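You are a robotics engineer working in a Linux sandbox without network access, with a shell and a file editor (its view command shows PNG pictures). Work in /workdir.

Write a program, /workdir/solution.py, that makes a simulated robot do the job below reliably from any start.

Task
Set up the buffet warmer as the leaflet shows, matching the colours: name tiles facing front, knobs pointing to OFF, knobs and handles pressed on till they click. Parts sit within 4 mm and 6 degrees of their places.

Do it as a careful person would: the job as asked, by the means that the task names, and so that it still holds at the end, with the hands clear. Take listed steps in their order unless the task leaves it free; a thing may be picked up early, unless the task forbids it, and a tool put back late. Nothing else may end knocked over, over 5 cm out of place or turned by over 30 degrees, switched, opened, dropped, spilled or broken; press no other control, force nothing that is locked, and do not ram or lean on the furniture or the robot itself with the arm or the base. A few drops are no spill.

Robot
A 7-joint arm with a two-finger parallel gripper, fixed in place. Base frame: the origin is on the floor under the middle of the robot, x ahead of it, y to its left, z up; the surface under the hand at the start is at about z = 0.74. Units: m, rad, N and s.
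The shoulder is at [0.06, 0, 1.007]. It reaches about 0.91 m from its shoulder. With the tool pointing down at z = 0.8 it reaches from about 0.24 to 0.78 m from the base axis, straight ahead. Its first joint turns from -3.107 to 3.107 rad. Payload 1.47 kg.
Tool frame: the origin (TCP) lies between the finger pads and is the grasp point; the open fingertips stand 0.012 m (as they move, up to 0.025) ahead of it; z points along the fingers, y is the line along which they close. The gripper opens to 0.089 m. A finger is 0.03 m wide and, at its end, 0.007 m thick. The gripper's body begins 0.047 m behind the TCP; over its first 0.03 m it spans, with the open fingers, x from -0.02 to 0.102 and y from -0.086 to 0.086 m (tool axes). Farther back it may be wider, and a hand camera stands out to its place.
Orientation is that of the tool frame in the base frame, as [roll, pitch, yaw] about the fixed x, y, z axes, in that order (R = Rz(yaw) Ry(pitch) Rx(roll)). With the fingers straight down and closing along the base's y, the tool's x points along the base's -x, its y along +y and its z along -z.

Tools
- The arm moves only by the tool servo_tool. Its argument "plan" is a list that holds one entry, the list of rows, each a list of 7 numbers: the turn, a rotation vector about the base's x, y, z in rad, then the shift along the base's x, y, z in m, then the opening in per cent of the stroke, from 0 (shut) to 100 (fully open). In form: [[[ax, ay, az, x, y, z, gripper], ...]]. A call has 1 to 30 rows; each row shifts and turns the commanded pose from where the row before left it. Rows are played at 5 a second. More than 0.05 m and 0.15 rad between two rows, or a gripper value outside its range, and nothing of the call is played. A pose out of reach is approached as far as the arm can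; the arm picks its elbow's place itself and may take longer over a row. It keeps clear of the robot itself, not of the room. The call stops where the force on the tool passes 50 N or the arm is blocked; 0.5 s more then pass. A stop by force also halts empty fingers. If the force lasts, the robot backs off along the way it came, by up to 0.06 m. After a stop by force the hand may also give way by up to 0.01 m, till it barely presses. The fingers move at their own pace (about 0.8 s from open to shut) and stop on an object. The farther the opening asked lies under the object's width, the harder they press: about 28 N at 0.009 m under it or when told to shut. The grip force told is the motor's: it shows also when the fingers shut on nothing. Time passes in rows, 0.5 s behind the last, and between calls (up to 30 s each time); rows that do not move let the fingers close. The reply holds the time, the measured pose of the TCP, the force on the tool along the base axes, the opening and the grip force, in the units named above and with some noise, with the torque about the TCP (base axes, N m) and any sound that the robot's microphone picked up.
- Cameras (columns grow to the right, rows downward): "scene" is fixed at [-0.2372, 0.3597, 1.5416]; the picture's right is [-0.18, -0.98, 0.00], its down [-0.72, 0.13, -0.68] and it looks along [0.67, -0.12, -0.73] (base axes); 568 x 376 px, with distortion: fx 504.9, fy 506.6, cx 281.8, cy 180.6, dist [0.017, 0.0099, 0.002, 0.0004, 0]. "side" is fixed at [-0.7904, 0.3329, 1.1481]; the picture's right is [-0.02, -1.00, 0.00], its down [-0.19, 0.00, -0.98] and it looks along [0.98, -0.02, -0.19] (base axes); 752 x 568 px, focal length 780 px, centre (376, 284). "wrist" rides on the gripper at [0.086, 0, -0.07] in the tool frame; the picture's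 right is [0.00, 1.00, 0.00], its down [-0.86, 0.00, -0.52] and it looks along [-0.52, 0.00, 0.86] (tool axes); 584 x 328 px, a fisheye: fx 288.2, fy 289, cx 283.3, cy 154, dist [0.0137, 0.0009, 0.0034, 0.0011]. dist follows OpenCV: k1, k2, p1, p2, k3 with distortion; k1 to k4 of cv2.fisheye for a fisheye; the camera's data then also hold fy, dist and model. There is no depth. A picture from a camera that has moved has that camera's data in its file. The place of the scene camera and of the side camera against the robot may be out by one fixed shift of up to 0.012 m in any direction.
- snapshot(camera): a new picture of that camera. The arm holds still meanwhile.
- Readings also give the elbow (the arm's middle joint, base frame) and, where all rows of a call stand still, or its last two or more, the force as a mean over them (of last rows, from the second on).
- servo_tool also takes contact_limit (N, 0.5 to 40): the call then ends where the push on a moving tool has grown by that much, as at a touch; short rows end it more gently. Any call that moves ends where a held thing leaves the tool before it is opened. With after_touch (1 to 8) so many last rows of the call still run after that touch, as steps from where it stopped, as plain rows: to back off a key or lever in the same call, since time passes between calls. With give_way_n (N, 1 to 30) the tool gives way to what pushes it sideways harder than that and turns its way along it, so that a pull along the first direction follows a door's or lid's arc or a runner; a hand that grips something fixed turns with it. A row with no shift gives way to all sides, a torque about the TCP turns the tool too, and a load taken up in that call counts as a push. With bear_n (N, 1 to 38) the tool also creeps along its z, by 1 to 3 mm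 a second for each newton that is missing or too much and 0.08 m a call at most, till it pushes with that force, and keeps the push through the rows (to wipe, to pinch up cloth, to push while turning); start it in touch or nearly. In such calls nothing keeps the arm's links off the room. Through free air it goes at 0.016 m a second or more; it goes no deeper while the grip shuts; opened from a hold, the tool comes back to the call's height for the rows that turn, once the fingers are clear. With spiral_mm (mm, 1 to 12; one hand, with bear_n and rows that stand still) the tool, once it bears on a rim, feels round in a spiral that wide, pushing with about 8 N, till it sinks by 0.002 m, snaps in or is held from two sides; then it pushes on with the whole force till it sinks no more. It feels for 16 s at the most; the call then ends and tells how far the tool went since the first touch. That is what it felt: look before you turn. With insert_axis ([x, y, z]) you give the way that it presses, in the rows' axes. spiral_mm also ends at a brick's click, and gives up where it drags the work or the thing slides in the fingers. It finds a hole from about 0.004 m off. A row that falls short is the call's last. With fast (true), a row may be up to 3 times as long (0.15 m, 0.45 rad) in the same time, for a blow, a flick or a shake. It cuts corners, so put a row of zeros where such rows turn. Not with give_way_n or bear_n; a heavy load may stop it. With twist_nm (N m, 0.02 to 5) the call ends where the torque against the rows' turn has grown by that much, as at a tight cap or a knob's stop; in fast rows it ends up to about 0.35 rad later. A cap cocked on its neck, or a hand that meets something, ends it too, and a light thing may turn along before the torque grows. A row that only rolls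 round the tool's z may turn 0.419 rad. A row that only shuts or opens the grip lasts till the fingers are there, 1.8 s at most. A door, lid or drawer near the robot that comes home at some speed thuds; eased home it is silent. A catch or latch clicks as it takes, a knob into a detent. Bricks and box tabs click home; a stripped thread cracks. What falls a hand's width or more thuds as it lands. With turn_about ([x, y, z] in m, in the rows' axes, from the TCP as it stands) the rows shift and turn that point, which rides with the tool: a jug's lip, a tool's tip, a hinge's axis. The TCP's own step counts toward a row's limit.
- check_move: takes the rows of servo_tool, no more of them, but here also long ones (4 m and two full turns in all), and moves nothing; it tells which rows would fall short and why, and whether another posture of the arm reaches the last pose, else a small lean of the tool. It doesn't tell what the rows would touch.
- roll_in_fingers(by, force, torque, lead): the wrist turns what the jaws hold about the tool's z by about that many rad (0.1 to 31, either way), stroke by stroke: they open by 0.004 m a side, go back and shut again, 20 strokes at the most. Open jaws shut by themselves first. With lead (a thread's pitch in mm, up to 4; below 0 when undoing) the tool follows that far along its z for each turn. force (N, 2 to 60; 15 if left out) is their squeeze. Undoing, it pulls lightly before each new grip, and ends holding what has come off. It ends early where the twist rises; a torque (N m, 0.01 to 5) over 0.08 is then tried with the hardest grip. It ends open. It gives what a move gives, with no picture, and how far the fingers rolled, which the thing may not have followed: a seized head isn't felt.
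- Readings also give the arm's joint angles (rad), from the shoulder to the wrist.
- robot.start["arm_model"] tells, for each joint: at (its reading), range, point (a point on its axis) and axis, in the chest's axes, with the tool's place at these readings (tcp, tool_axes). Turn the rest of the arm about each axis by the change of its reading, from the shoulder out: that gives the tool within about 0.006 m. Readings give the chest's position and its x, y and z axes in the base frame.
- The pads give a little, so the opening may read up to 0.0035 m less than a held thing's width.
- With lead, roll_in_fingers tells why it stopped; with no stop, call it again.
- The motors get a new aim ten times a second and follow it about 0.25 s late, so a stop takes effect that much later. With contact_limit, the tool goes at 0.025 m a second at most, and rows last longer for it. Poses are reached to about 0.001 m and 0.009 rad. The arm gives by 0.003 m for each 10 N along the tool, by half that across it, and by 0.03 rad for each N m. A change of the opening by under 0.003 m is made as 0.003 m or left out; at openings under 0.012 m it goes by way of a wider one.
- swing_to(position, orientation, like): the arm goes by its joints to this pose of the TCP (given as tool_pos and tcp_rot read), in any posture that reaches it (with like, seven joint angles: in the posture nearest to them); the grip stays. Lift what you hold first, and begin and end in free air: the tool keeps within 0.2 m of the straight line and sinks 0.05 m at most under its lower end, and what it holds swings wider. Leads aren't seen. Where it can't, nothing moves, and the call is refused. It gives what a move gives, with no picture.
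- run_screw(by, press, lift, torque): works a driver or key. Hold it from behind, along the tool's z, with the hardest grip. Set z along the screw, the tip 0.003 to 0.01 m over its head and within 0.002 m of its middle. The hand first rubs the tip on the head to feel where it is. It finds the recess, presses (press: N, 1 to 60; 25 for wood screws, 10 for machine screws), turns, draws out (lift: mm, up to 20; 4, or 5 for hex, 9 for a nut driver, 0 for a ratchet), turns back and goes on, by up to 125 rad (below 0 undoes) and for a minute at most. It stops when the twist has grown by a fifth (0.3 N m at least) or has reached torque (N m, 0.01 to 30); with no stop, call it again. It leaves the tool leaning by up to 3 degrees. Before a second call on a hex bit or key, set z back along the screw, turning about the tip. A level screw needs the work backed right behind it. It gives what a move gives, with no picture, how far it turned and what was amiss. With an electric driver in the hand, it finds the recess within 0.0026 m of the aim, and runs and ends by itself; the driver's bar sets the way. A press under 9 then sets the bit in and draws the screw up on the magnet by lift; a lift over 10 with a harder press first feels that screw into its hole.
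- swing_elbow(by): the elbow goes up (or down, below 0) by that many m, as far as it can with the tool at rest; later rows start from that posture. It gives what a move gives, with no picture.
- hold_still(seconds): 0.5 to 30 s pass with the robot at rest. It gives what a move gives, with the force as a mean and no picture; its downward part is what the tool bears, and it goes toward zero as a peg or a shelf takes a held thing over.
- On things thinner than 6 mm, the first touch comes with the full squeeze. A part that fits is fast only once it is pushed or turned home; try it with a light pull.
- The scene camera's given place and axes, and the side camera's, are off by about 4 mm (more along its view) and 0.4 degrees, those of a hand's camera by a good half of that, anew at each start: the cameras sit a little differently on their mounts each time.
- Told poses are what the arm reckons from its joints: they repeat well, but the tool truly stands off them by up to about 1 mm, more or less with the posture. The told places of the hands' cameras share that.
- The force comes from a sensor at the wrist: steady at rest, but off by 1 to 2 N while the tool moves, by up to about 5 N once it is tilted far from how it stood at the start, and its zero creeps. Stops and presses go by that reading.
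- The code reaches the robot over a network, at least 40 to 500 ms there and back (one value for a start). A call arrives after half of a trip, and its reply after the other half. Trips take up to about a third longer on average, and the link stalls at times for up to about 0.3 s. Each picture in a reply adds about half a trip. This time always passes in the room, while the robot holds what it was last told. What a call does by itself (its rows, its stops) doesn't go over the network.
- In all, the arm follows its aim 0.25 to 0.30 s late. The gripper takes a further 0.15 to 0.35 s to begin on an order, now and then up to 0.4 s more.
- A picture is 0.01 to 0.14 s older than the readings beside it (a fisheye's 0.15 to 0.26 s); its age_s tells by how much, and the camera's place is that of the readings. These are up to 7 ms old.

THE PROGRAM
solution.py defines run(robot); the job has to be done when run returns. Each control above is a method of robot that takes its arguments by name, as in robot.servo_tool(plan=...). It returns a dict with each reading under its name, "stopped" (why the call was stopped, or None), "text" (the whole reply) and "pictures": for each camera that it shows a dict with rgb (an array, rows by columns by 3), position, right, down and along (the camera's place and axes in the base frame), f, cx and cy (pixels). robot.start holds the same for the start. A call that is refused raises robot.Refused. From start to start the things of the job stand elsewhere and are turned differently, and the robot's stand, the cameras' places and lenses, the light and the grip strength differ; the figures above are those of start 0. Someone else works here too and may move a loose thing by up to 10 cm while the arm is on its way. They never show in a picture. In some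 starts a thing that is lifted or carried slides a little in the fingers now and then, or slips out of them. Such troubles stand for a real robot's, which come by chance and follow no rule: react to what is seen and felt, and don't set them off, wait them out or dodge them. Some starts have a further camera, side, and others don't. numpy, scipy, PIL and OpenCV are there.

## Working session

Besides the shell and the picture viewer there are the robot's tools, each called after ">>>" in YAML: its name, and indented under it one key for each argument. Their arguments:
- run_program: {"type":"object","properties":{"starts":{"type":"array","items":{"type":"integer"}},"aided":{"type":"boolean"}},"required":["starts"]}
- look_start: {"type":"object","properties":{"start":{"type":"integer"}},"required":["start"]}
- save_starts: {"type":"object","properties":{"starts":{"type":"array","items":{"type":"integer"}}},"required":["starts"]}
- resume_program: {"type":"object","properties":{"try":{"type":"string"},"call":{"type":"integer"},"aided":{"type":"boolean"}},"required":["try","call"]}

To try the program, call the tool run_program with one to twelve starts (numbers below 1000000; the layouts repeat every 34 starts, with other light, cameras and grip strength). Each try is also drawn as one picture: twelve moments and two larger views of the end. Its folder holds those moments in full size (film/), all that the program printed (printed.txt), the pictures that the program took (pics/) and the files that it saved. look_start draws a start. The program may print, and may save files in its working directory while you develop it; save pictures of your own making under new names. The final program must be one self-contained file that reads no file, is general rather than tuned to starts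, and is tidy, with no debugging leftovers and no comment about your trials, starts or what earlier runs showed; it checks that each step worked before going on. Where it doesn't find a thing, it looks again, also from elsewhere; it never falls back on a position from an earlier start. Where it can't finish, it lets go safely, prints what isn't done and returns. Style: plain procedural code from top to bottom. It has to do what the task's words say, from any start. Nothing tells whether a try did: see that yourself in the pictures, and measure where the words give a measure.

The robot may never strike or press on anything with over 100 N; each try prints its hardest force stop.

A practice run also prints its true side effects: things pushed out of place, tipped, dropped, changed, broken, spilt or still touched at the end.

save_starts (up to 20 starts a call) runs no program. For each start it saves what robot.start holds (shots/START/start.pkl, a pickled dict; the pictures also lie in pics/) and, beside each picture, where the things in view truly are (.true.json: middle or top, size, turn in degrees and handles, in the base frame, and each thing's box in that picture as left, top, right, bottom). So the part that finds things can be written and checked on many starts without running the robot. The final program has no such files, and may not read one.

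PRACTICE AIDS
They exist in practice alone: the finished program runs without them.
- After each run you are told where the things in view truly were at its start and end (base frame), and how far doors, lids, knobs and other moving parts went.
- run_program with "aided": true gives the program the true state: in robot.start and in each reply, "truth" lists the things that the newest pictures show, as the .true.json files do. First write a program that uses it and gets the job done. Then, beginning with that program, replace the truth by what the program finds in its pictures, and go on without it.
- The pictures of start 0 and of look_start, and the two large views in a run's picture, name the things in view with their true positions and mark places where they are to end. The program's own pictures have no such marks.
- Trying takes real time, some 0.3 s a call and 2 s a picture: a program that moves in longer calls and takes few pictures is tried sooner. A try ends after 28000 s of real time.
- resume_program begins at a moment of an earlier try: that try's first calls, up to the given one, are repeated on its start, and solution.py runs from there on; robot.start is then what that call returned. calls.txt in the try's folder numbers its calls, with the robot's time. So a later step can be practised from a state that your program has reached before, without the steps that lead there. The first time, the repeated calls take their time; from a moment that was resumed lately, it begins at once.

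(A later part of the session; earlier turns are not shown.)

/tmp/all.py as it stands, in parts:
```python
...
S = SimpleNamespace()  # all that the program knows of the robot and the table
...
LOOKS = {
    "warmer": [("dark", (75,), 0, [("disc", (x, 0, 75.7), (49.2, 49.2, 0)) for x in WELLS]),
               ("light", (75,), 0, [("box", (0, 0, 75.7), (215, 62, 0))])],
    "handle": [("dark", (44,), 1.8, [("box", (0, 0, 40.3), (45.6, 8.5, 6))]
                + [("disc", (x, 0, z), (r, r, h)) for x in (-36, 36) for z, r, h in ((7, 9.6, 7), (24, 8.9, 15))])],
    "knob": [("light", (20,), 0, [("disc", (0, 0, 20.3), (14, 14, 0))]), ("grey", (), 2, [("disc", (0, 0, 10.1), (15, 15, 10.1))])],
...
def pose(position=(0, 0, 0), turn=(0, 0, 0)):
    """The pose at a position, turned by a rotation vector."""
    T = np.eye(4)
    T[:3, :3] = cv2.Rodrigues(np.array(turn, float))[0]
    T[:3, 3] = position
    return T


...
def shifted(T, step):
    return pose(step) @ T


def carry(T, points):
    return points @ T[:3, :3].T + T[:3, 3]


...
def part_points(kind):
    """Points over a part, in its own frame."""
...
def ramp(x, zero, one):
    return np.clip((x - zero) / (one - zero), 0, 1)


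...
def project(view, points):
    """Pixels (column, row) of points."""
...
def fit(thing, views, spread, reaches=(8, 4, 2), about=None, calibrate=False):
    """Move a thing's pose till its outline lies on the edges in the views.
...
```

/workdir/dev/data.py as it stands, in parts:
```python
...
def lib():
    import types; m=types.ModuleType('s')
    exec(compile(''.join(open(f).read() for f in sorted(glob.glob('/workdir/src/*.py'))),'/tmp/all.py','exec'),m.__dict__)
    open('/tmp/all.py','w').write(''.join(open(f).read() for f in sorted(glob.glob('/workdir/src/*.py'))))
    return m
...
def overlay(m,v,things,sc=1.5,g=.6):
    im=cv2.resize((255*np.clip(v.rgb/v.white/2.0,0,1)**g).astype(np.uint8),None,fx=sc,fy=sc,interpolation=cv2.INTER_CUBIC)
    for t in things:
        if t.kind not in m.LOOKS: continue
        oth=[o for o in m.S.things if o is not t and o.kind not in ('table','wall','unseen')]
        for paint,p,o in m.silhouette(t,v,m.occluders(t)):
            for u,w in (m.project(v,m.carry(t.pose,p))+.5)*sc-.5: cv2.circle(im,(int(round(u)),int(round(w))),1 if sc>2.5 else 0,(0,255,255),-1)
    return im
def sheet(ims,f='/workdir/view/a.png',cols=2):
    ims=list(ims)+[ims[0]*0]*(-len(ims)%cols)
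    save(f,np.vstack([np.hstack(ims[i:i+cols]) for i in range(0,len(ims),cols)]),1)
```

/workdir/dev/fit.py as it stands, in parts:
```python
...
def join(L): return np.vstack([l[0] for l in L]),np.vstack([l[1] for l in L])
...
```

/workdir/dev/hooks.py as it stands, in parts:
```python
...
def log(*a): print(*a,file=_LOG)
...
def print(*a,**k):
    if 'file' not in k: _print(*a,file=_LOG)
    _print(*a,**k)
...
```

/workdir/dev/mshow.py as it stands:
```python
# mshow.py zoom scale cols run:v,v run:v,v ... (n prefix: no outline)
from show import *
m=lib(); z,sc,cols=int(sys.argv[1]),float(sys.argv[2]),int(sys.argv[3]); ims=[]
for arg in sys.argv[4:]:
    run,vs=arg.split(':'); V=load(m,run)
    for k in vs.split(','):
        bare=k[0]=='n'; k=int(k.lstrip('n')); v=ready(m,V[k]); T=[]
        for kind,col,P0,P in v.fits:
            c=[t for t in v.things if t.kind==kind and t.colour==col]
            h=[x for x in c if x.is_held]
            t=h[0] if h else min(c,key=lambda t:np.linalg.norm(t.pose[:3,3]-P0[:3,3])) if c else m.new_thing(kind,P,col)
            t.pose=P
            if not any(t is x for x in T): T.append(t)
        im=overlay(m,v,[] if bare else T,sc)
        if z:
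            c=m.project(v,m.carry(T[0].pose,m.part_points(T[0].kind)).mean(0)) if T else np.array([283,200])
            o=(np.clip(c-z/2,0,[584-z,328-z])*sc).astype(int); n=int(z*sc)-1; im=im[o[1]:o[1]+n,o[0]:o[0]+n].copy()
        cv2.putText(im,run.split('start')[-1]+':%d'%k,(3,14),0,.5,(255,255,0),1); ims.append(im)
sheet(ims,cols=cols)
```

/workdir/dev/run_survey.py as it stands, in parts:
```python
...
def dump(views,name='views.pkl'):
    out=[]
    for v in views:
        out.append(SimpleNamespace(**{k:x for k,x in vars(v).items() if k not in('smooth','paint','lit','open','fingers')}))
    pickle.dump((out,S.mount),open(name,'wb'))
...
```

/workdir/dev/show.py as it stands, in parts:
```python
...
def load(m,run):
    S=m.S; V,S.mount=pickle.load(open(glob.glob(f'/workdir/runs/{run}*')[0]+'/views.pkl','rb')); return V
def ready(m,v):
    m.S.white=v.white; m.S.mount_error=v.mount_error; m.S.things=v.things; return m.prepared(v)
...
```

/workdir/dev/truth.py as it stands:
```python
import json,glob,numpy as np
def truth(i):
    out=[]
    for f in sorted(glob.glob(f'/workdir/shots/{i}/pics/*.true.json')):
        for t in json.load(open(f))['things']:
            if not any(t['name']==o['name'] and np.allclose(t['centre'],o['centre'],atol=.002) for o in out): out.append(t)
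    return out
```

```bash
cd /workdir/dev; sed -i "s#glob.glob(f'/workdir/runs/{run}\*')\[0\]#sorted(glob.glob(f'/workdir/runs/{run}*'))[0]#" show.py; python mshow.py 200 3 3 015_start3:15,16,17 015_start12:15,16,17; cat data.py
```

```text
import sys,time,pickle,glob; sys.path.insert(0,'/workdir'); sys.path.insert(0,'/workdir/dev')
import numpy as np, cv2
from truth import truth
from cam import start, save
np.set_printoptions(precision=2,suppress=True,linewidth=170)
IDS=[2,3,5,6,7,11,12,22,23,27]
def lib():
    import types; m=types.ModuleType('s')
    exec(compile(''.join(open(f).read() for f in sorted(glob.glob('/workdir/src/*.py'))),'/tmp/all.py','exec'),m.__dict__)
    open('/tmp/all.py','w').write(''.join(open(f).read() for f in sorted(glob.glob('/workdir/src/*.py'))))
    return m
def views(i):
    V,mount=pickle.load(open(f'/workdir/runs/008_start{i}/views.pkl','rb'))
    for v in V: v.smooth=cv2.GaussianBlur(v.rgb.astype(np.float32),(0,0),.6)
    return V,mount
def setup(m,i):
    """state + prepared views of data set i"""
    S=m.S; V,mount=views(i); st=start(i); m.note(st); m.load_arm(st); S.mount=mount; S.mount_error=np.eye(4); S.white=None; S.things=[]; S.held=None; S.table=.74
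    S.white=m.new_view(st['pictures']['wrist'],True).white
    for v in V: v.tool=v.told@np.linalg.inv(mount); m.prepared(v)
    return V
KINDS=dict(warmer='warmer',lid='lid',crock='crock',tile='tile',spoon='spoon',knob='knob')
def true_things(m,T):
    out=[]
    for t in T:
        k=[k for k in KINDS if k in t['name']][0]; c=t['name'].split()[0]
        P=m.pose(list(t['centre'][:2])+[t['foot_top_z'][0]],(0,0,np.radians(t['yaw'])))
        if k=='warmer': P=P@m.pose((0,.0225,0))
        out.append(m.new_thing(k,P,c if c in m.COLOURS else None)); out[-1].racked=k in('tile','spoon') and P[2,3]>.748
    return out
def overlay(m,v,things,sc=1.5,g=.6):
    im=cv2.resize((255*np.clip(v.rgb/v.white/2.0,0,1)**g).astype(np.uint8),None,fx=sc,fy=sc,interpolation=cv2.INTER_CUBIC)
    for t in things:
        if t.kind not in m.LOOKS: continue
        oth=[o for o in m.S.things if o is not t and o.kind not in ('table','wall','unseen')]
        for paint,p,o in m.silhouette(t,v,m.occluders(t)):
            for u,w in (m.project(v,m.carry(t.pose,p))+.5)*sc-.5: cv2.circle(im,(int(round(u)),int(round(w))),1 if sc>2.5 else 0,(0,255,255),-1)
    return im
def sheet(ims,f='/workdir/view/a.png',cols=2):
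    ims=list(ims)+[ims[0]*0]*(-len(ims)%cols)
    save(f,np.vstack([np.hstack(ims[i:i+cols]) for i in range(0,len(ims),cols)]),1)
```

View /workdir/view/a.png

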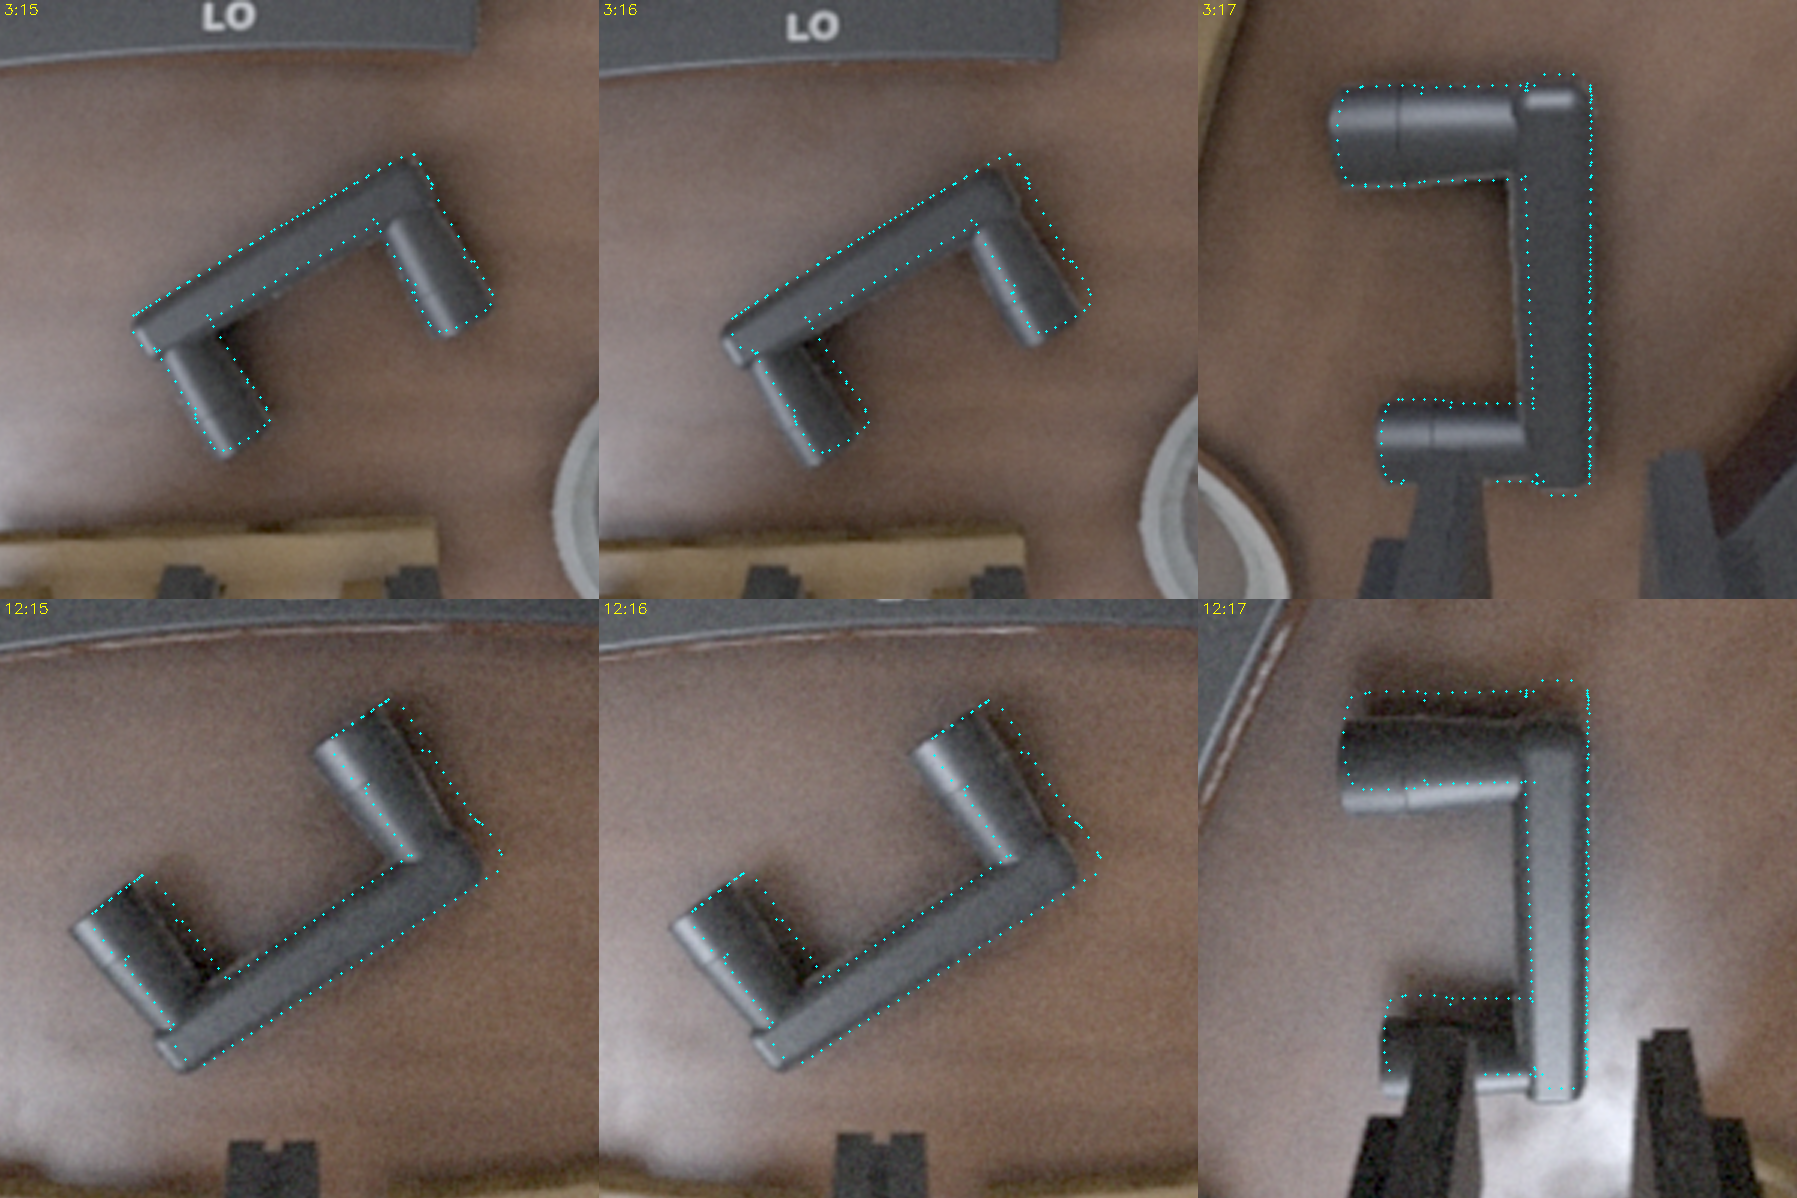

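```bash
cd /workdir/dev; cat > t30.py <<'E'
from show import *
m=lib(); ims=[]
for run,k in (('015_start3',17),('015_start12',15),('015_start19',16),('015_start6',15)):
    V=load(m,run); v=ready(m,V[k]); kind,col,P0,P=v.fits[0]
    c=m.project(v,m.carry(P,m.part_points('handle')).mean(0)); z=170; sc=2.6
    o=(np.clip(c-z/2,0,[584-z,328-z])*sc).astype(int); n=int(z*sc)-1
    crop=lambda im: im[o[1]:o[1]+n,o[0]:o[0]+n].copy()
    ims.append(crop(overlay(m,v,[],sc)))
    for p in ('dark','grey','wood'):
        ims.append(crop(cv2.resize(np.repeat((255*v.paint[p]).astype(np.uint8)[...,None],3,2),None,fx=sc,fy=sc)))
sheet(ims,cols=4)
E
python t30.py
```

```text
(no output)
```

View /workdir/view/a.png

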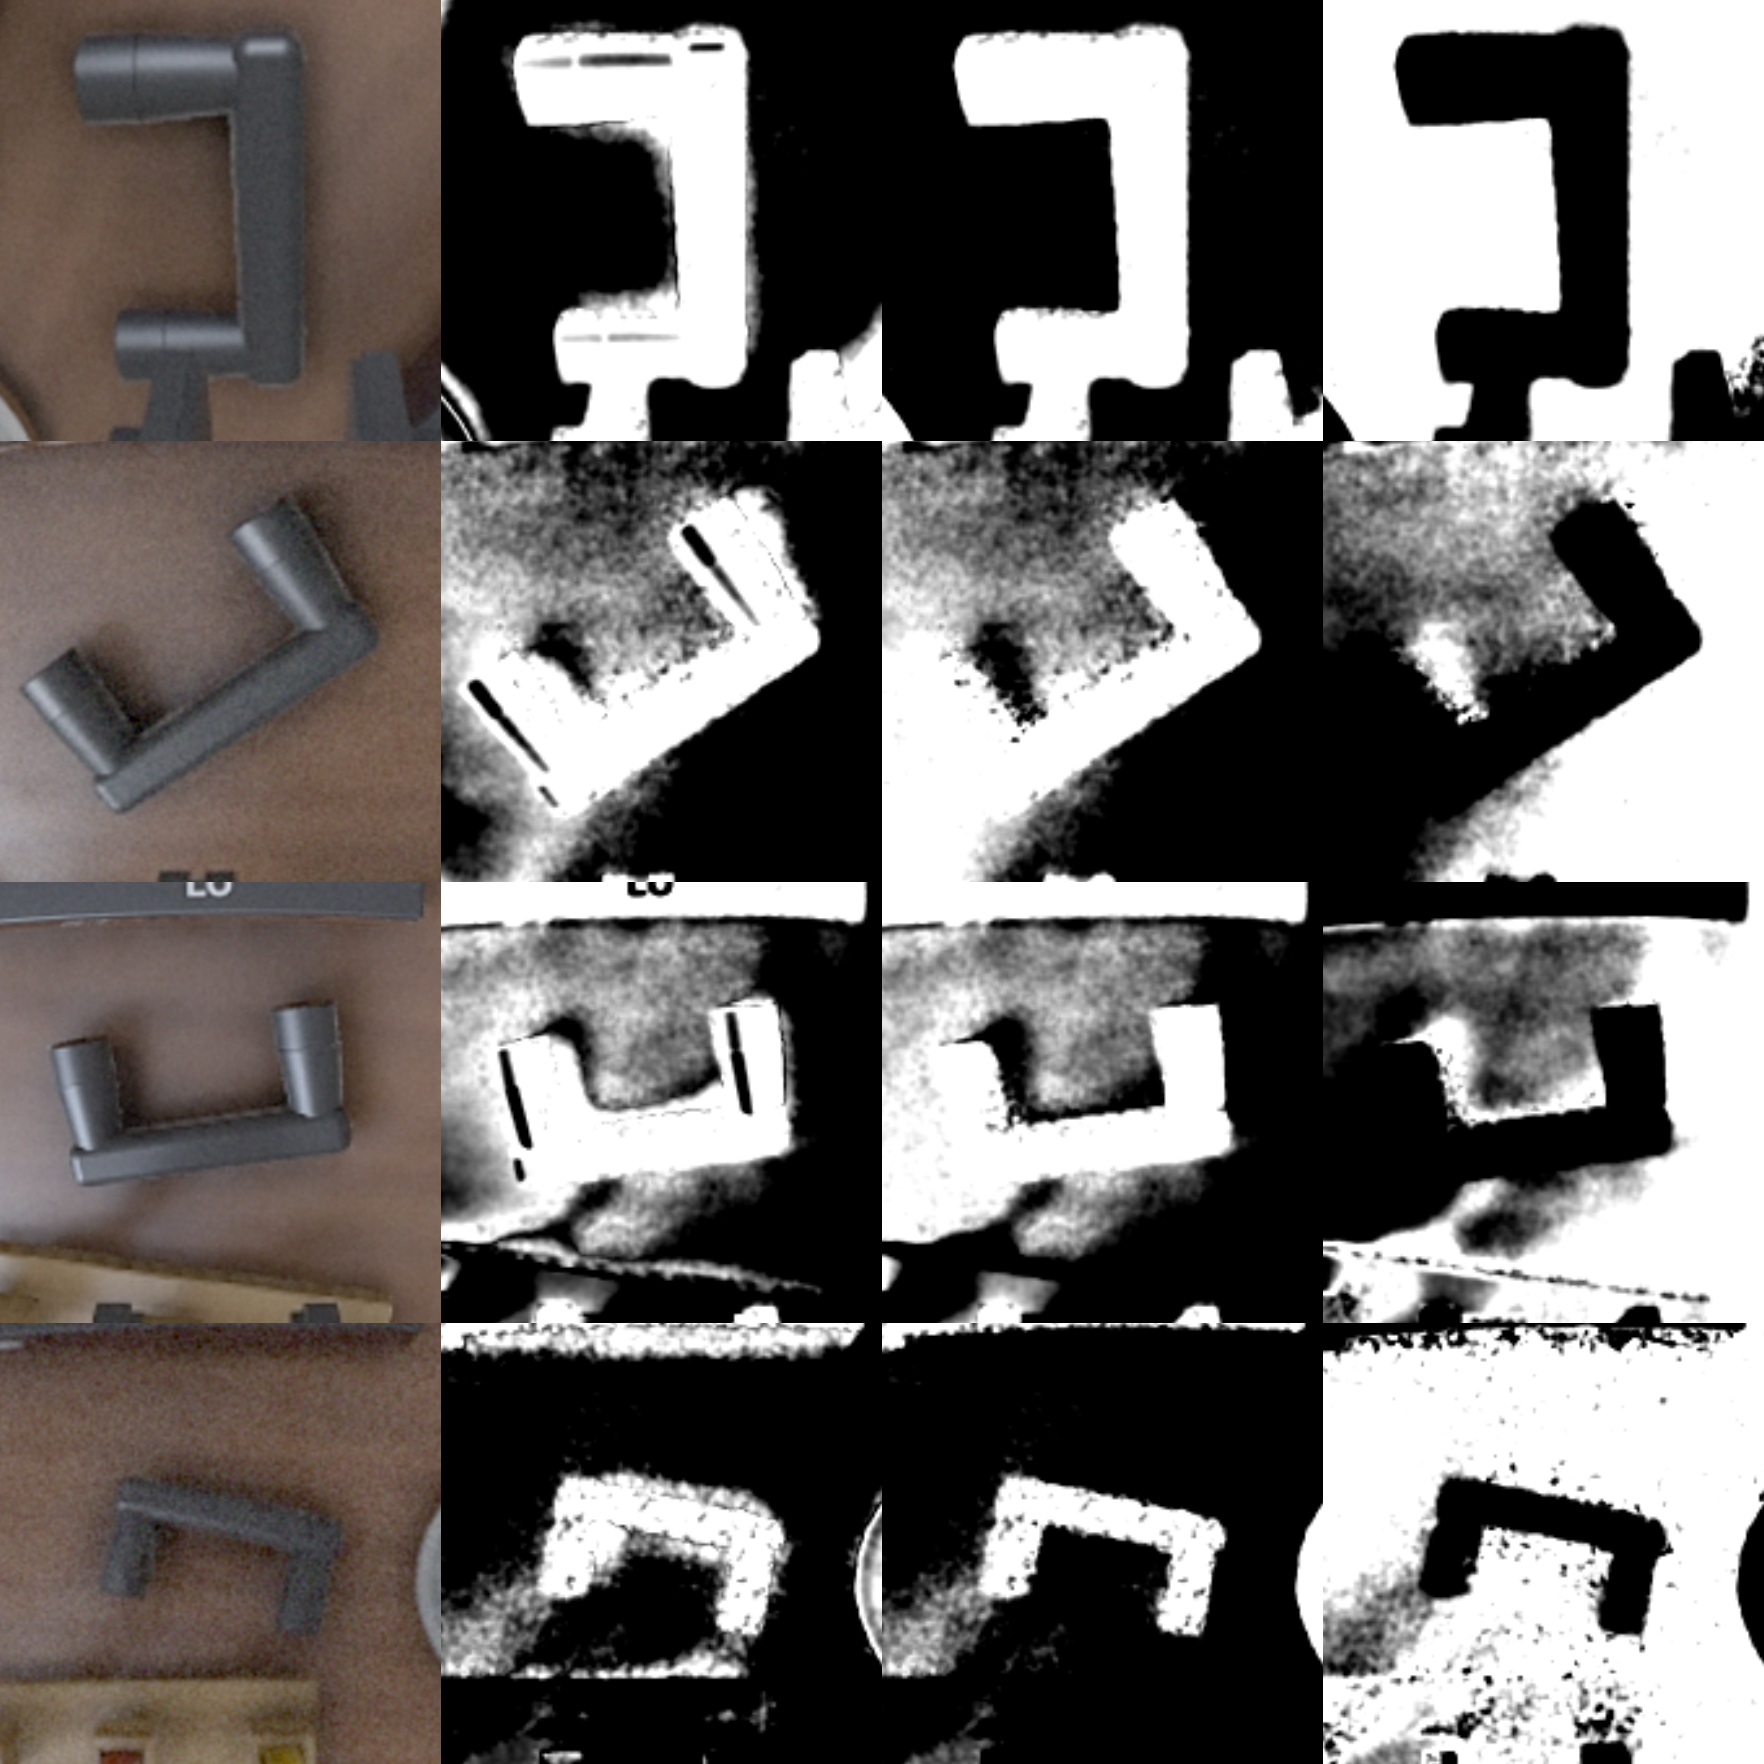

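```bash
cd /workdir/dev; cat > t30.py <<'E'
from show import *
m=lib(); ims=[]
for run,k in (('015_start3',17),('015_start12',15),('015_start12',17),('015_start19',16),('015_start6',15)):
    V=load(m,run); v=ready(m,V[k]); kind,col,P0,P=v.fits[0]
    c=m.project(v,m.carry(P,m.part_points('handle')).mean(0)); z=170; sc=2.
    o=(np.clip(c-z/2,0,[584-z,328-z])*sc).astype(int); n=int(z*sc)-1
    crop=lambda im: im[o[1]:o[1]+n,o[0]:o[0]+n].copy()
    ims.append(crop(overlay(m,v,[],sc)))
    r,g,b=np.moveaxis(cv2.GaussianBlur(v.rgb.astype(np.float32),(0,0),.8)/v.white+.03,-1,0)
    red,blue=np.log(r/g),np.log(b/g)
    for x in (m.ramp(red-blue,.4,-.2),m.ramp(r-b,.12,-.04),m.ramp(r-b,.07,.025)):
        ims.append(crop(cv2.resize(np.repeat((255*x).astype(np.uint8)[...,None],3,2),None,fx=sc,fy=sc)))
sheet(ims,cols=4)
E
python t30.py
```

```text
(no output)
```

View /workdir/view/a.png

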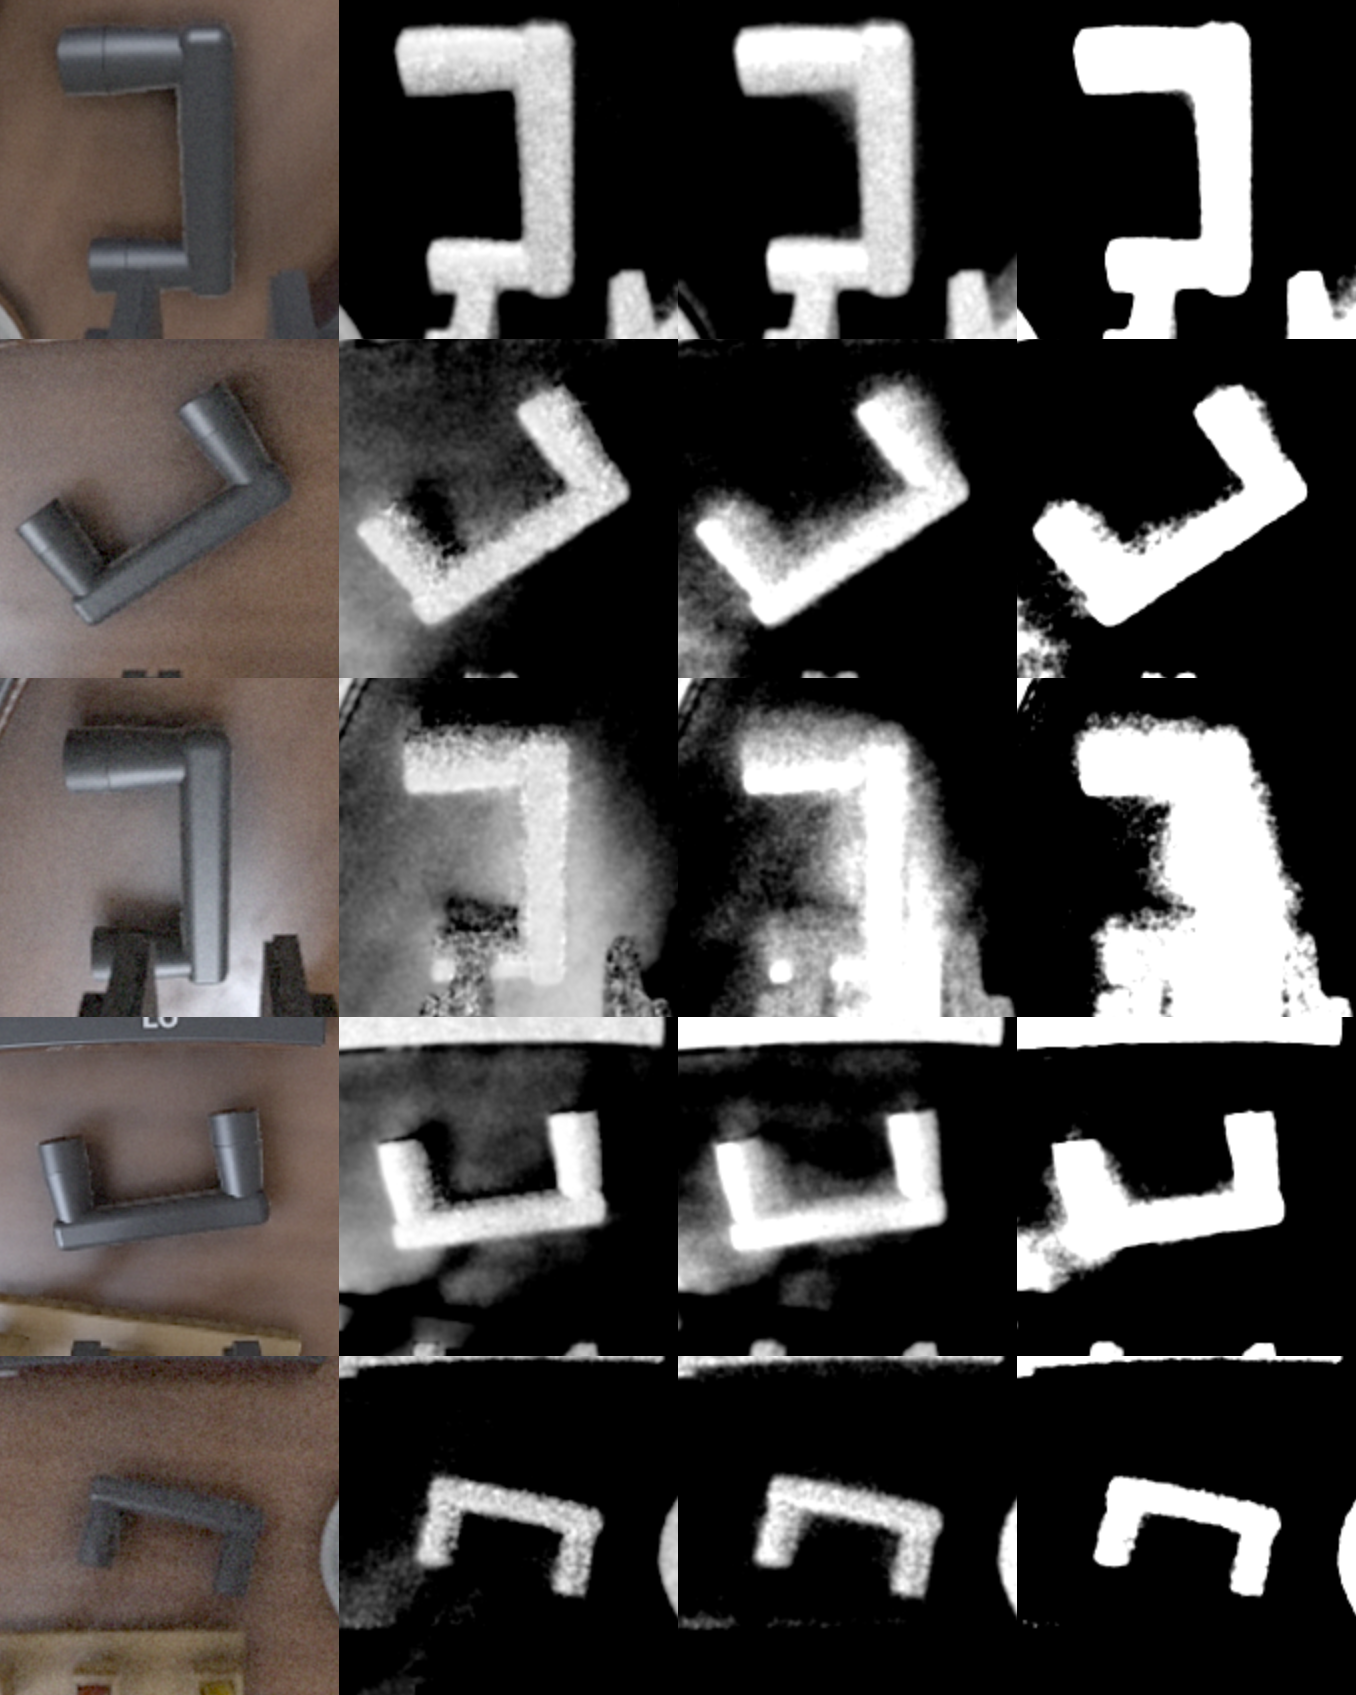

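```bash
cd /workdir/dev; cat > t31.py <<'E'
from show import *
m=lib(); S=m.S
D=[]
for r in (2,3,6,12,19,41,47,27,17,20,30,15):
    V=load(m,f'015_start{r}'); n=0
    for k,v in enumerate(V[:19]):
        for kind,col,P0,P in v.fits:
            if kind=='handle':
                ready(m,v); r_,g,b=np.moveaxis(cv2.GaussianBlur(v.rgb.astype(np.float32),(0,0),.8)/v.white+.03,-1,0)
                red,blue=np.log(r_/g),np.log(b/g); neutral=m.ramp(abs(red+blue),.35,.15)
                v.paint={'dark':v.paint['dark'],'grey':v.paint['grey'],'B':(m.ramp(red-blue,.25,0)*neutral).astype('f4'),'C':(m.ramp(red-blue,.25,0)*neutral*(1-.5*m.ramp(g,.6,.85))).astype('f4'),
                  'D':(m.ramp(red-blue,.32,0.05)*neutral*(1-.5*m.ramp(g,.6,.85))).astype('f4')}
                typ='held' if v.held else 'lying' if abs(P[2,2])<.5 else 'seat' if P[2,3]>.8 else 'stand'
                D.append((r,k,typ,v,P,S.mount)); break
pickle.dump(D,open('/tmp/hd.pkl','wb'))
print(len(D),[sum(d[2]==t for d in D) for t in('lying','stand','held','seat')])
E
python t31.py
cat > t32.py <<'E'
from show import *
m=lib(); S=m.S; D=pickle.load(open('/tmp/hd.pkl','rb'))
def shape(p):
    L,W,top,th,r1,r2,lx,rd=p
    return rd,[("box",(0,0,top-th/2),(L,W,th/2))]+[("disc",(x,0,z),(r,r,h)) for x in(-lx,lx) for z,r,h in((7,r1,7),(24,r2,15))]
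def run(paint,p,D,pert=(0,),store=False):
    rd,sh=shape(p); m.LOOKS['handle']=[(paint,(44,),rd,sh)]; out=[]
    for i,(r,k,typ,v,P,mount) in enumerate(D):
        S.mount=mount; S.mount_error=v.mount_error
        t=min([t for t in v.things if t.kind=='handle'],key=lambda t:np.linalg.norm(t.pose[:3,3]-P[:3,3])-t.is_held); S.things=v.things; res=[]
        for d in pert:
            t.pose=P@m.pose((d,0,0)); t.pose=m.shifted(t.pose,np.cross(m.UP,P[:3,0])*abs(d)*.4)
            s=m.fit(t,[v],(.004,.004,0,0,0,.04) if typ!='held' else (.002,.002,.002,0,0,.01),(12,6,3,2) if len(pert)>1 else (4,2)); res.append((s,t.pose))
        best=max(res,key=lambda x:x[0])
        if store: D[i]=(r,k,typ,v,best[1],mount)
        out.append((typ,np.mean([x[0] for x in res]),max(np.linalg.norm(x[1][:3,3]-best[1][:3,3]) for x in res)*1e3))
    return out
def summ(o): return ' '.join('%s %.2f sp %.1f/%.1f'%(t,np.mean([x[1] for x in o if x[0]==t]),np.mean([x[2] for x in o if x[0]==t]),np.max([x[2] for x in o if x[0]==t])) for t in('lying','stand','held','seat'))
p0=[45.6,8.5,46.3,12,9.6,8.9,36,1.8]; p1=[45.6,8.5,47,14.5,9.6,8.6,36,1.8]
if __name__=='__main__':
  for p in(p0,p1):
    for paint in('dark','grey','B','C','D'): print(p[3],paint,summ(run(paint,p,D,(0,-.004,.004))),flush=True)
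E
time python t32.py
```

```text
84 [12, 38, 17, 17]
12 dark lying 0.39 sp 1.3/4.6 stand 0.59 sp 1.6/5.2 held 0.49 sp 3.3/6.1 seat 0.69 sp 1.4/3.3
12 grey lying 0.42 sp 2.9/6.3 stand 0.55 sp 2.7/8.2 held 0.34 sp 4.6/8.4 seat 0.40 sp 3.2/9.5
12 B lying 0.46 sp 3.0/7.8 stand 0.63 sp 2.4/7.5 held 0.39 sp 4.9/8.3 seat 0.37 sp 4.2/9.6
12 C lying 0.46 sp 3.6/7.7 stand 0.63 sp 2.4/7.4 held 0.43 sp 4.2/8.1 seat 0.56 sp 1.8/4.4
12 D lying 0.45 sp 2.7/7.3 stand 0.61 sp 2.5/7.6 held 0.43 sp 3.9/6.0 seat 0.56 sp 1.8/4.5
14.5 dark lying 0.40 sp 1.1/4.7 stand 0.59 sp 1.5/4.8 held 0.49 sp 2.8/5.1 seat 0.67 sp 1.6/3.8
14.5 grey lying 0.44 sp 2.3/6.6 stand 0.54 sp 2.6/8.0 held 0.34 sp 4.5/8.3 seat 0.40 sp 3.4/9.5
14.5 B lying 0.46 sp 2.9/7.9 stand 0.61 sp 2.6/7.7 held 0.39 sp 4.7/8.1 seat 0.35 sp 4.8/9.8
14.5 C lying 0.46 sp 2.9/7.5 stand 0.61 sp 2.7/7.9 held 0.43 sp 3.7/5.7 seat 0.56 sp 1.7/4.9
14.5 D lying 0.46 sp 2.7/7.2 stand 0.60 sp 2.7/7.7 held 0.43 sp 3.7/5.6 seat 0.56 sp 1.7/4.8
real	2m55.881s
user	2m46.769s
sys	0m7.733s
```

```bash
cd /workdir; cat > dev/taps.py <<'E'
import sys,glob,re,collections
R=collections.defaultdict(list)
for f in sorted(sum((glob.glob(f'/workdir/runs/{a}*/log.txt') for a in sys.argv[1:]),[])):
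    cur=None; s=f.split('start')[1].split('/')[0]
    for l in open(f):
        x=re.match(r't\d+ TAKE (\w+)',l)
        if x: cur=[s,0]; R[x[1]].append(cur)
        if l.strip().startswith('above') and cur: cur[1]+=1
for k,v in R.items(): print(k,len(v),'first tap',sum(n==1 for s,n in v),'others',[(s,n) for s,n in v if n>1])
E
python dev/taps.py 015
```

```text
handle 38 first tap 11 others [('17', 10), ('2', 4), ('20', 3), ('20', 3), ('27', 3), ('41', 4), ('41', 7), ('47', 3)]
knob 29 first tap 14 others [('2', 3), ('2', 3), ('20', 3), ('30', 21), ('41', 7), ('47', 3)]
crock 16 first tap 15 others []
lid 15 first tap 15 others []
tile 10 first tap 5 others [('20', 9), ('27', 16), ('27', 3), ('41', 89)]
spoon 8 first tap 3 others []
```

```bash
cd /workdir/dev; cat > t33.py <<'E'
from t32 import *
sel=[d for d in D if d[2]=='lying'][::2]+[d for d in D if d[2]=='stand'][1::6]
ims=[]
for paint in ('dark','C'):
    E=list(sel); o=run(paint,p1,E,(0,-.002,.002,-.004,.004,-.006,.006),store=True)
    for (r,k,typ,v,P,mount),x in zip(E,o):
        S.mount_error=v.mount_error; S.things=v.things; t=min([t for t in v.things if t.kind=='handle'],key=lambda t:np.linalg.norm(t.pose[:3,3]-P[:3,3])); t.pose=P
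        c=m.project(v,m.carry(P,m.part_points('handle')).mean(0)); z=170; sc=1.7
        oo=(np.clip(c-z/2,0,[584-z,328-z])*sc).astype(int); n=int(z*sc)-1
        im=overlay(m,v,[t],sc)[oo[1]:oo[1]+n,oo[0]:oo[0]+n].copy(); cv2.putText(im,'%s %d:%d sp%.1f'%(paint,r,k,x[2]),(3,14),0,.5,(255,255,0),1); ims.append(im)
    ims=ims[:len(ims)//12*12]
sheet(ims,cols=6)
E
python t33.py
```

```text
(no output)
```

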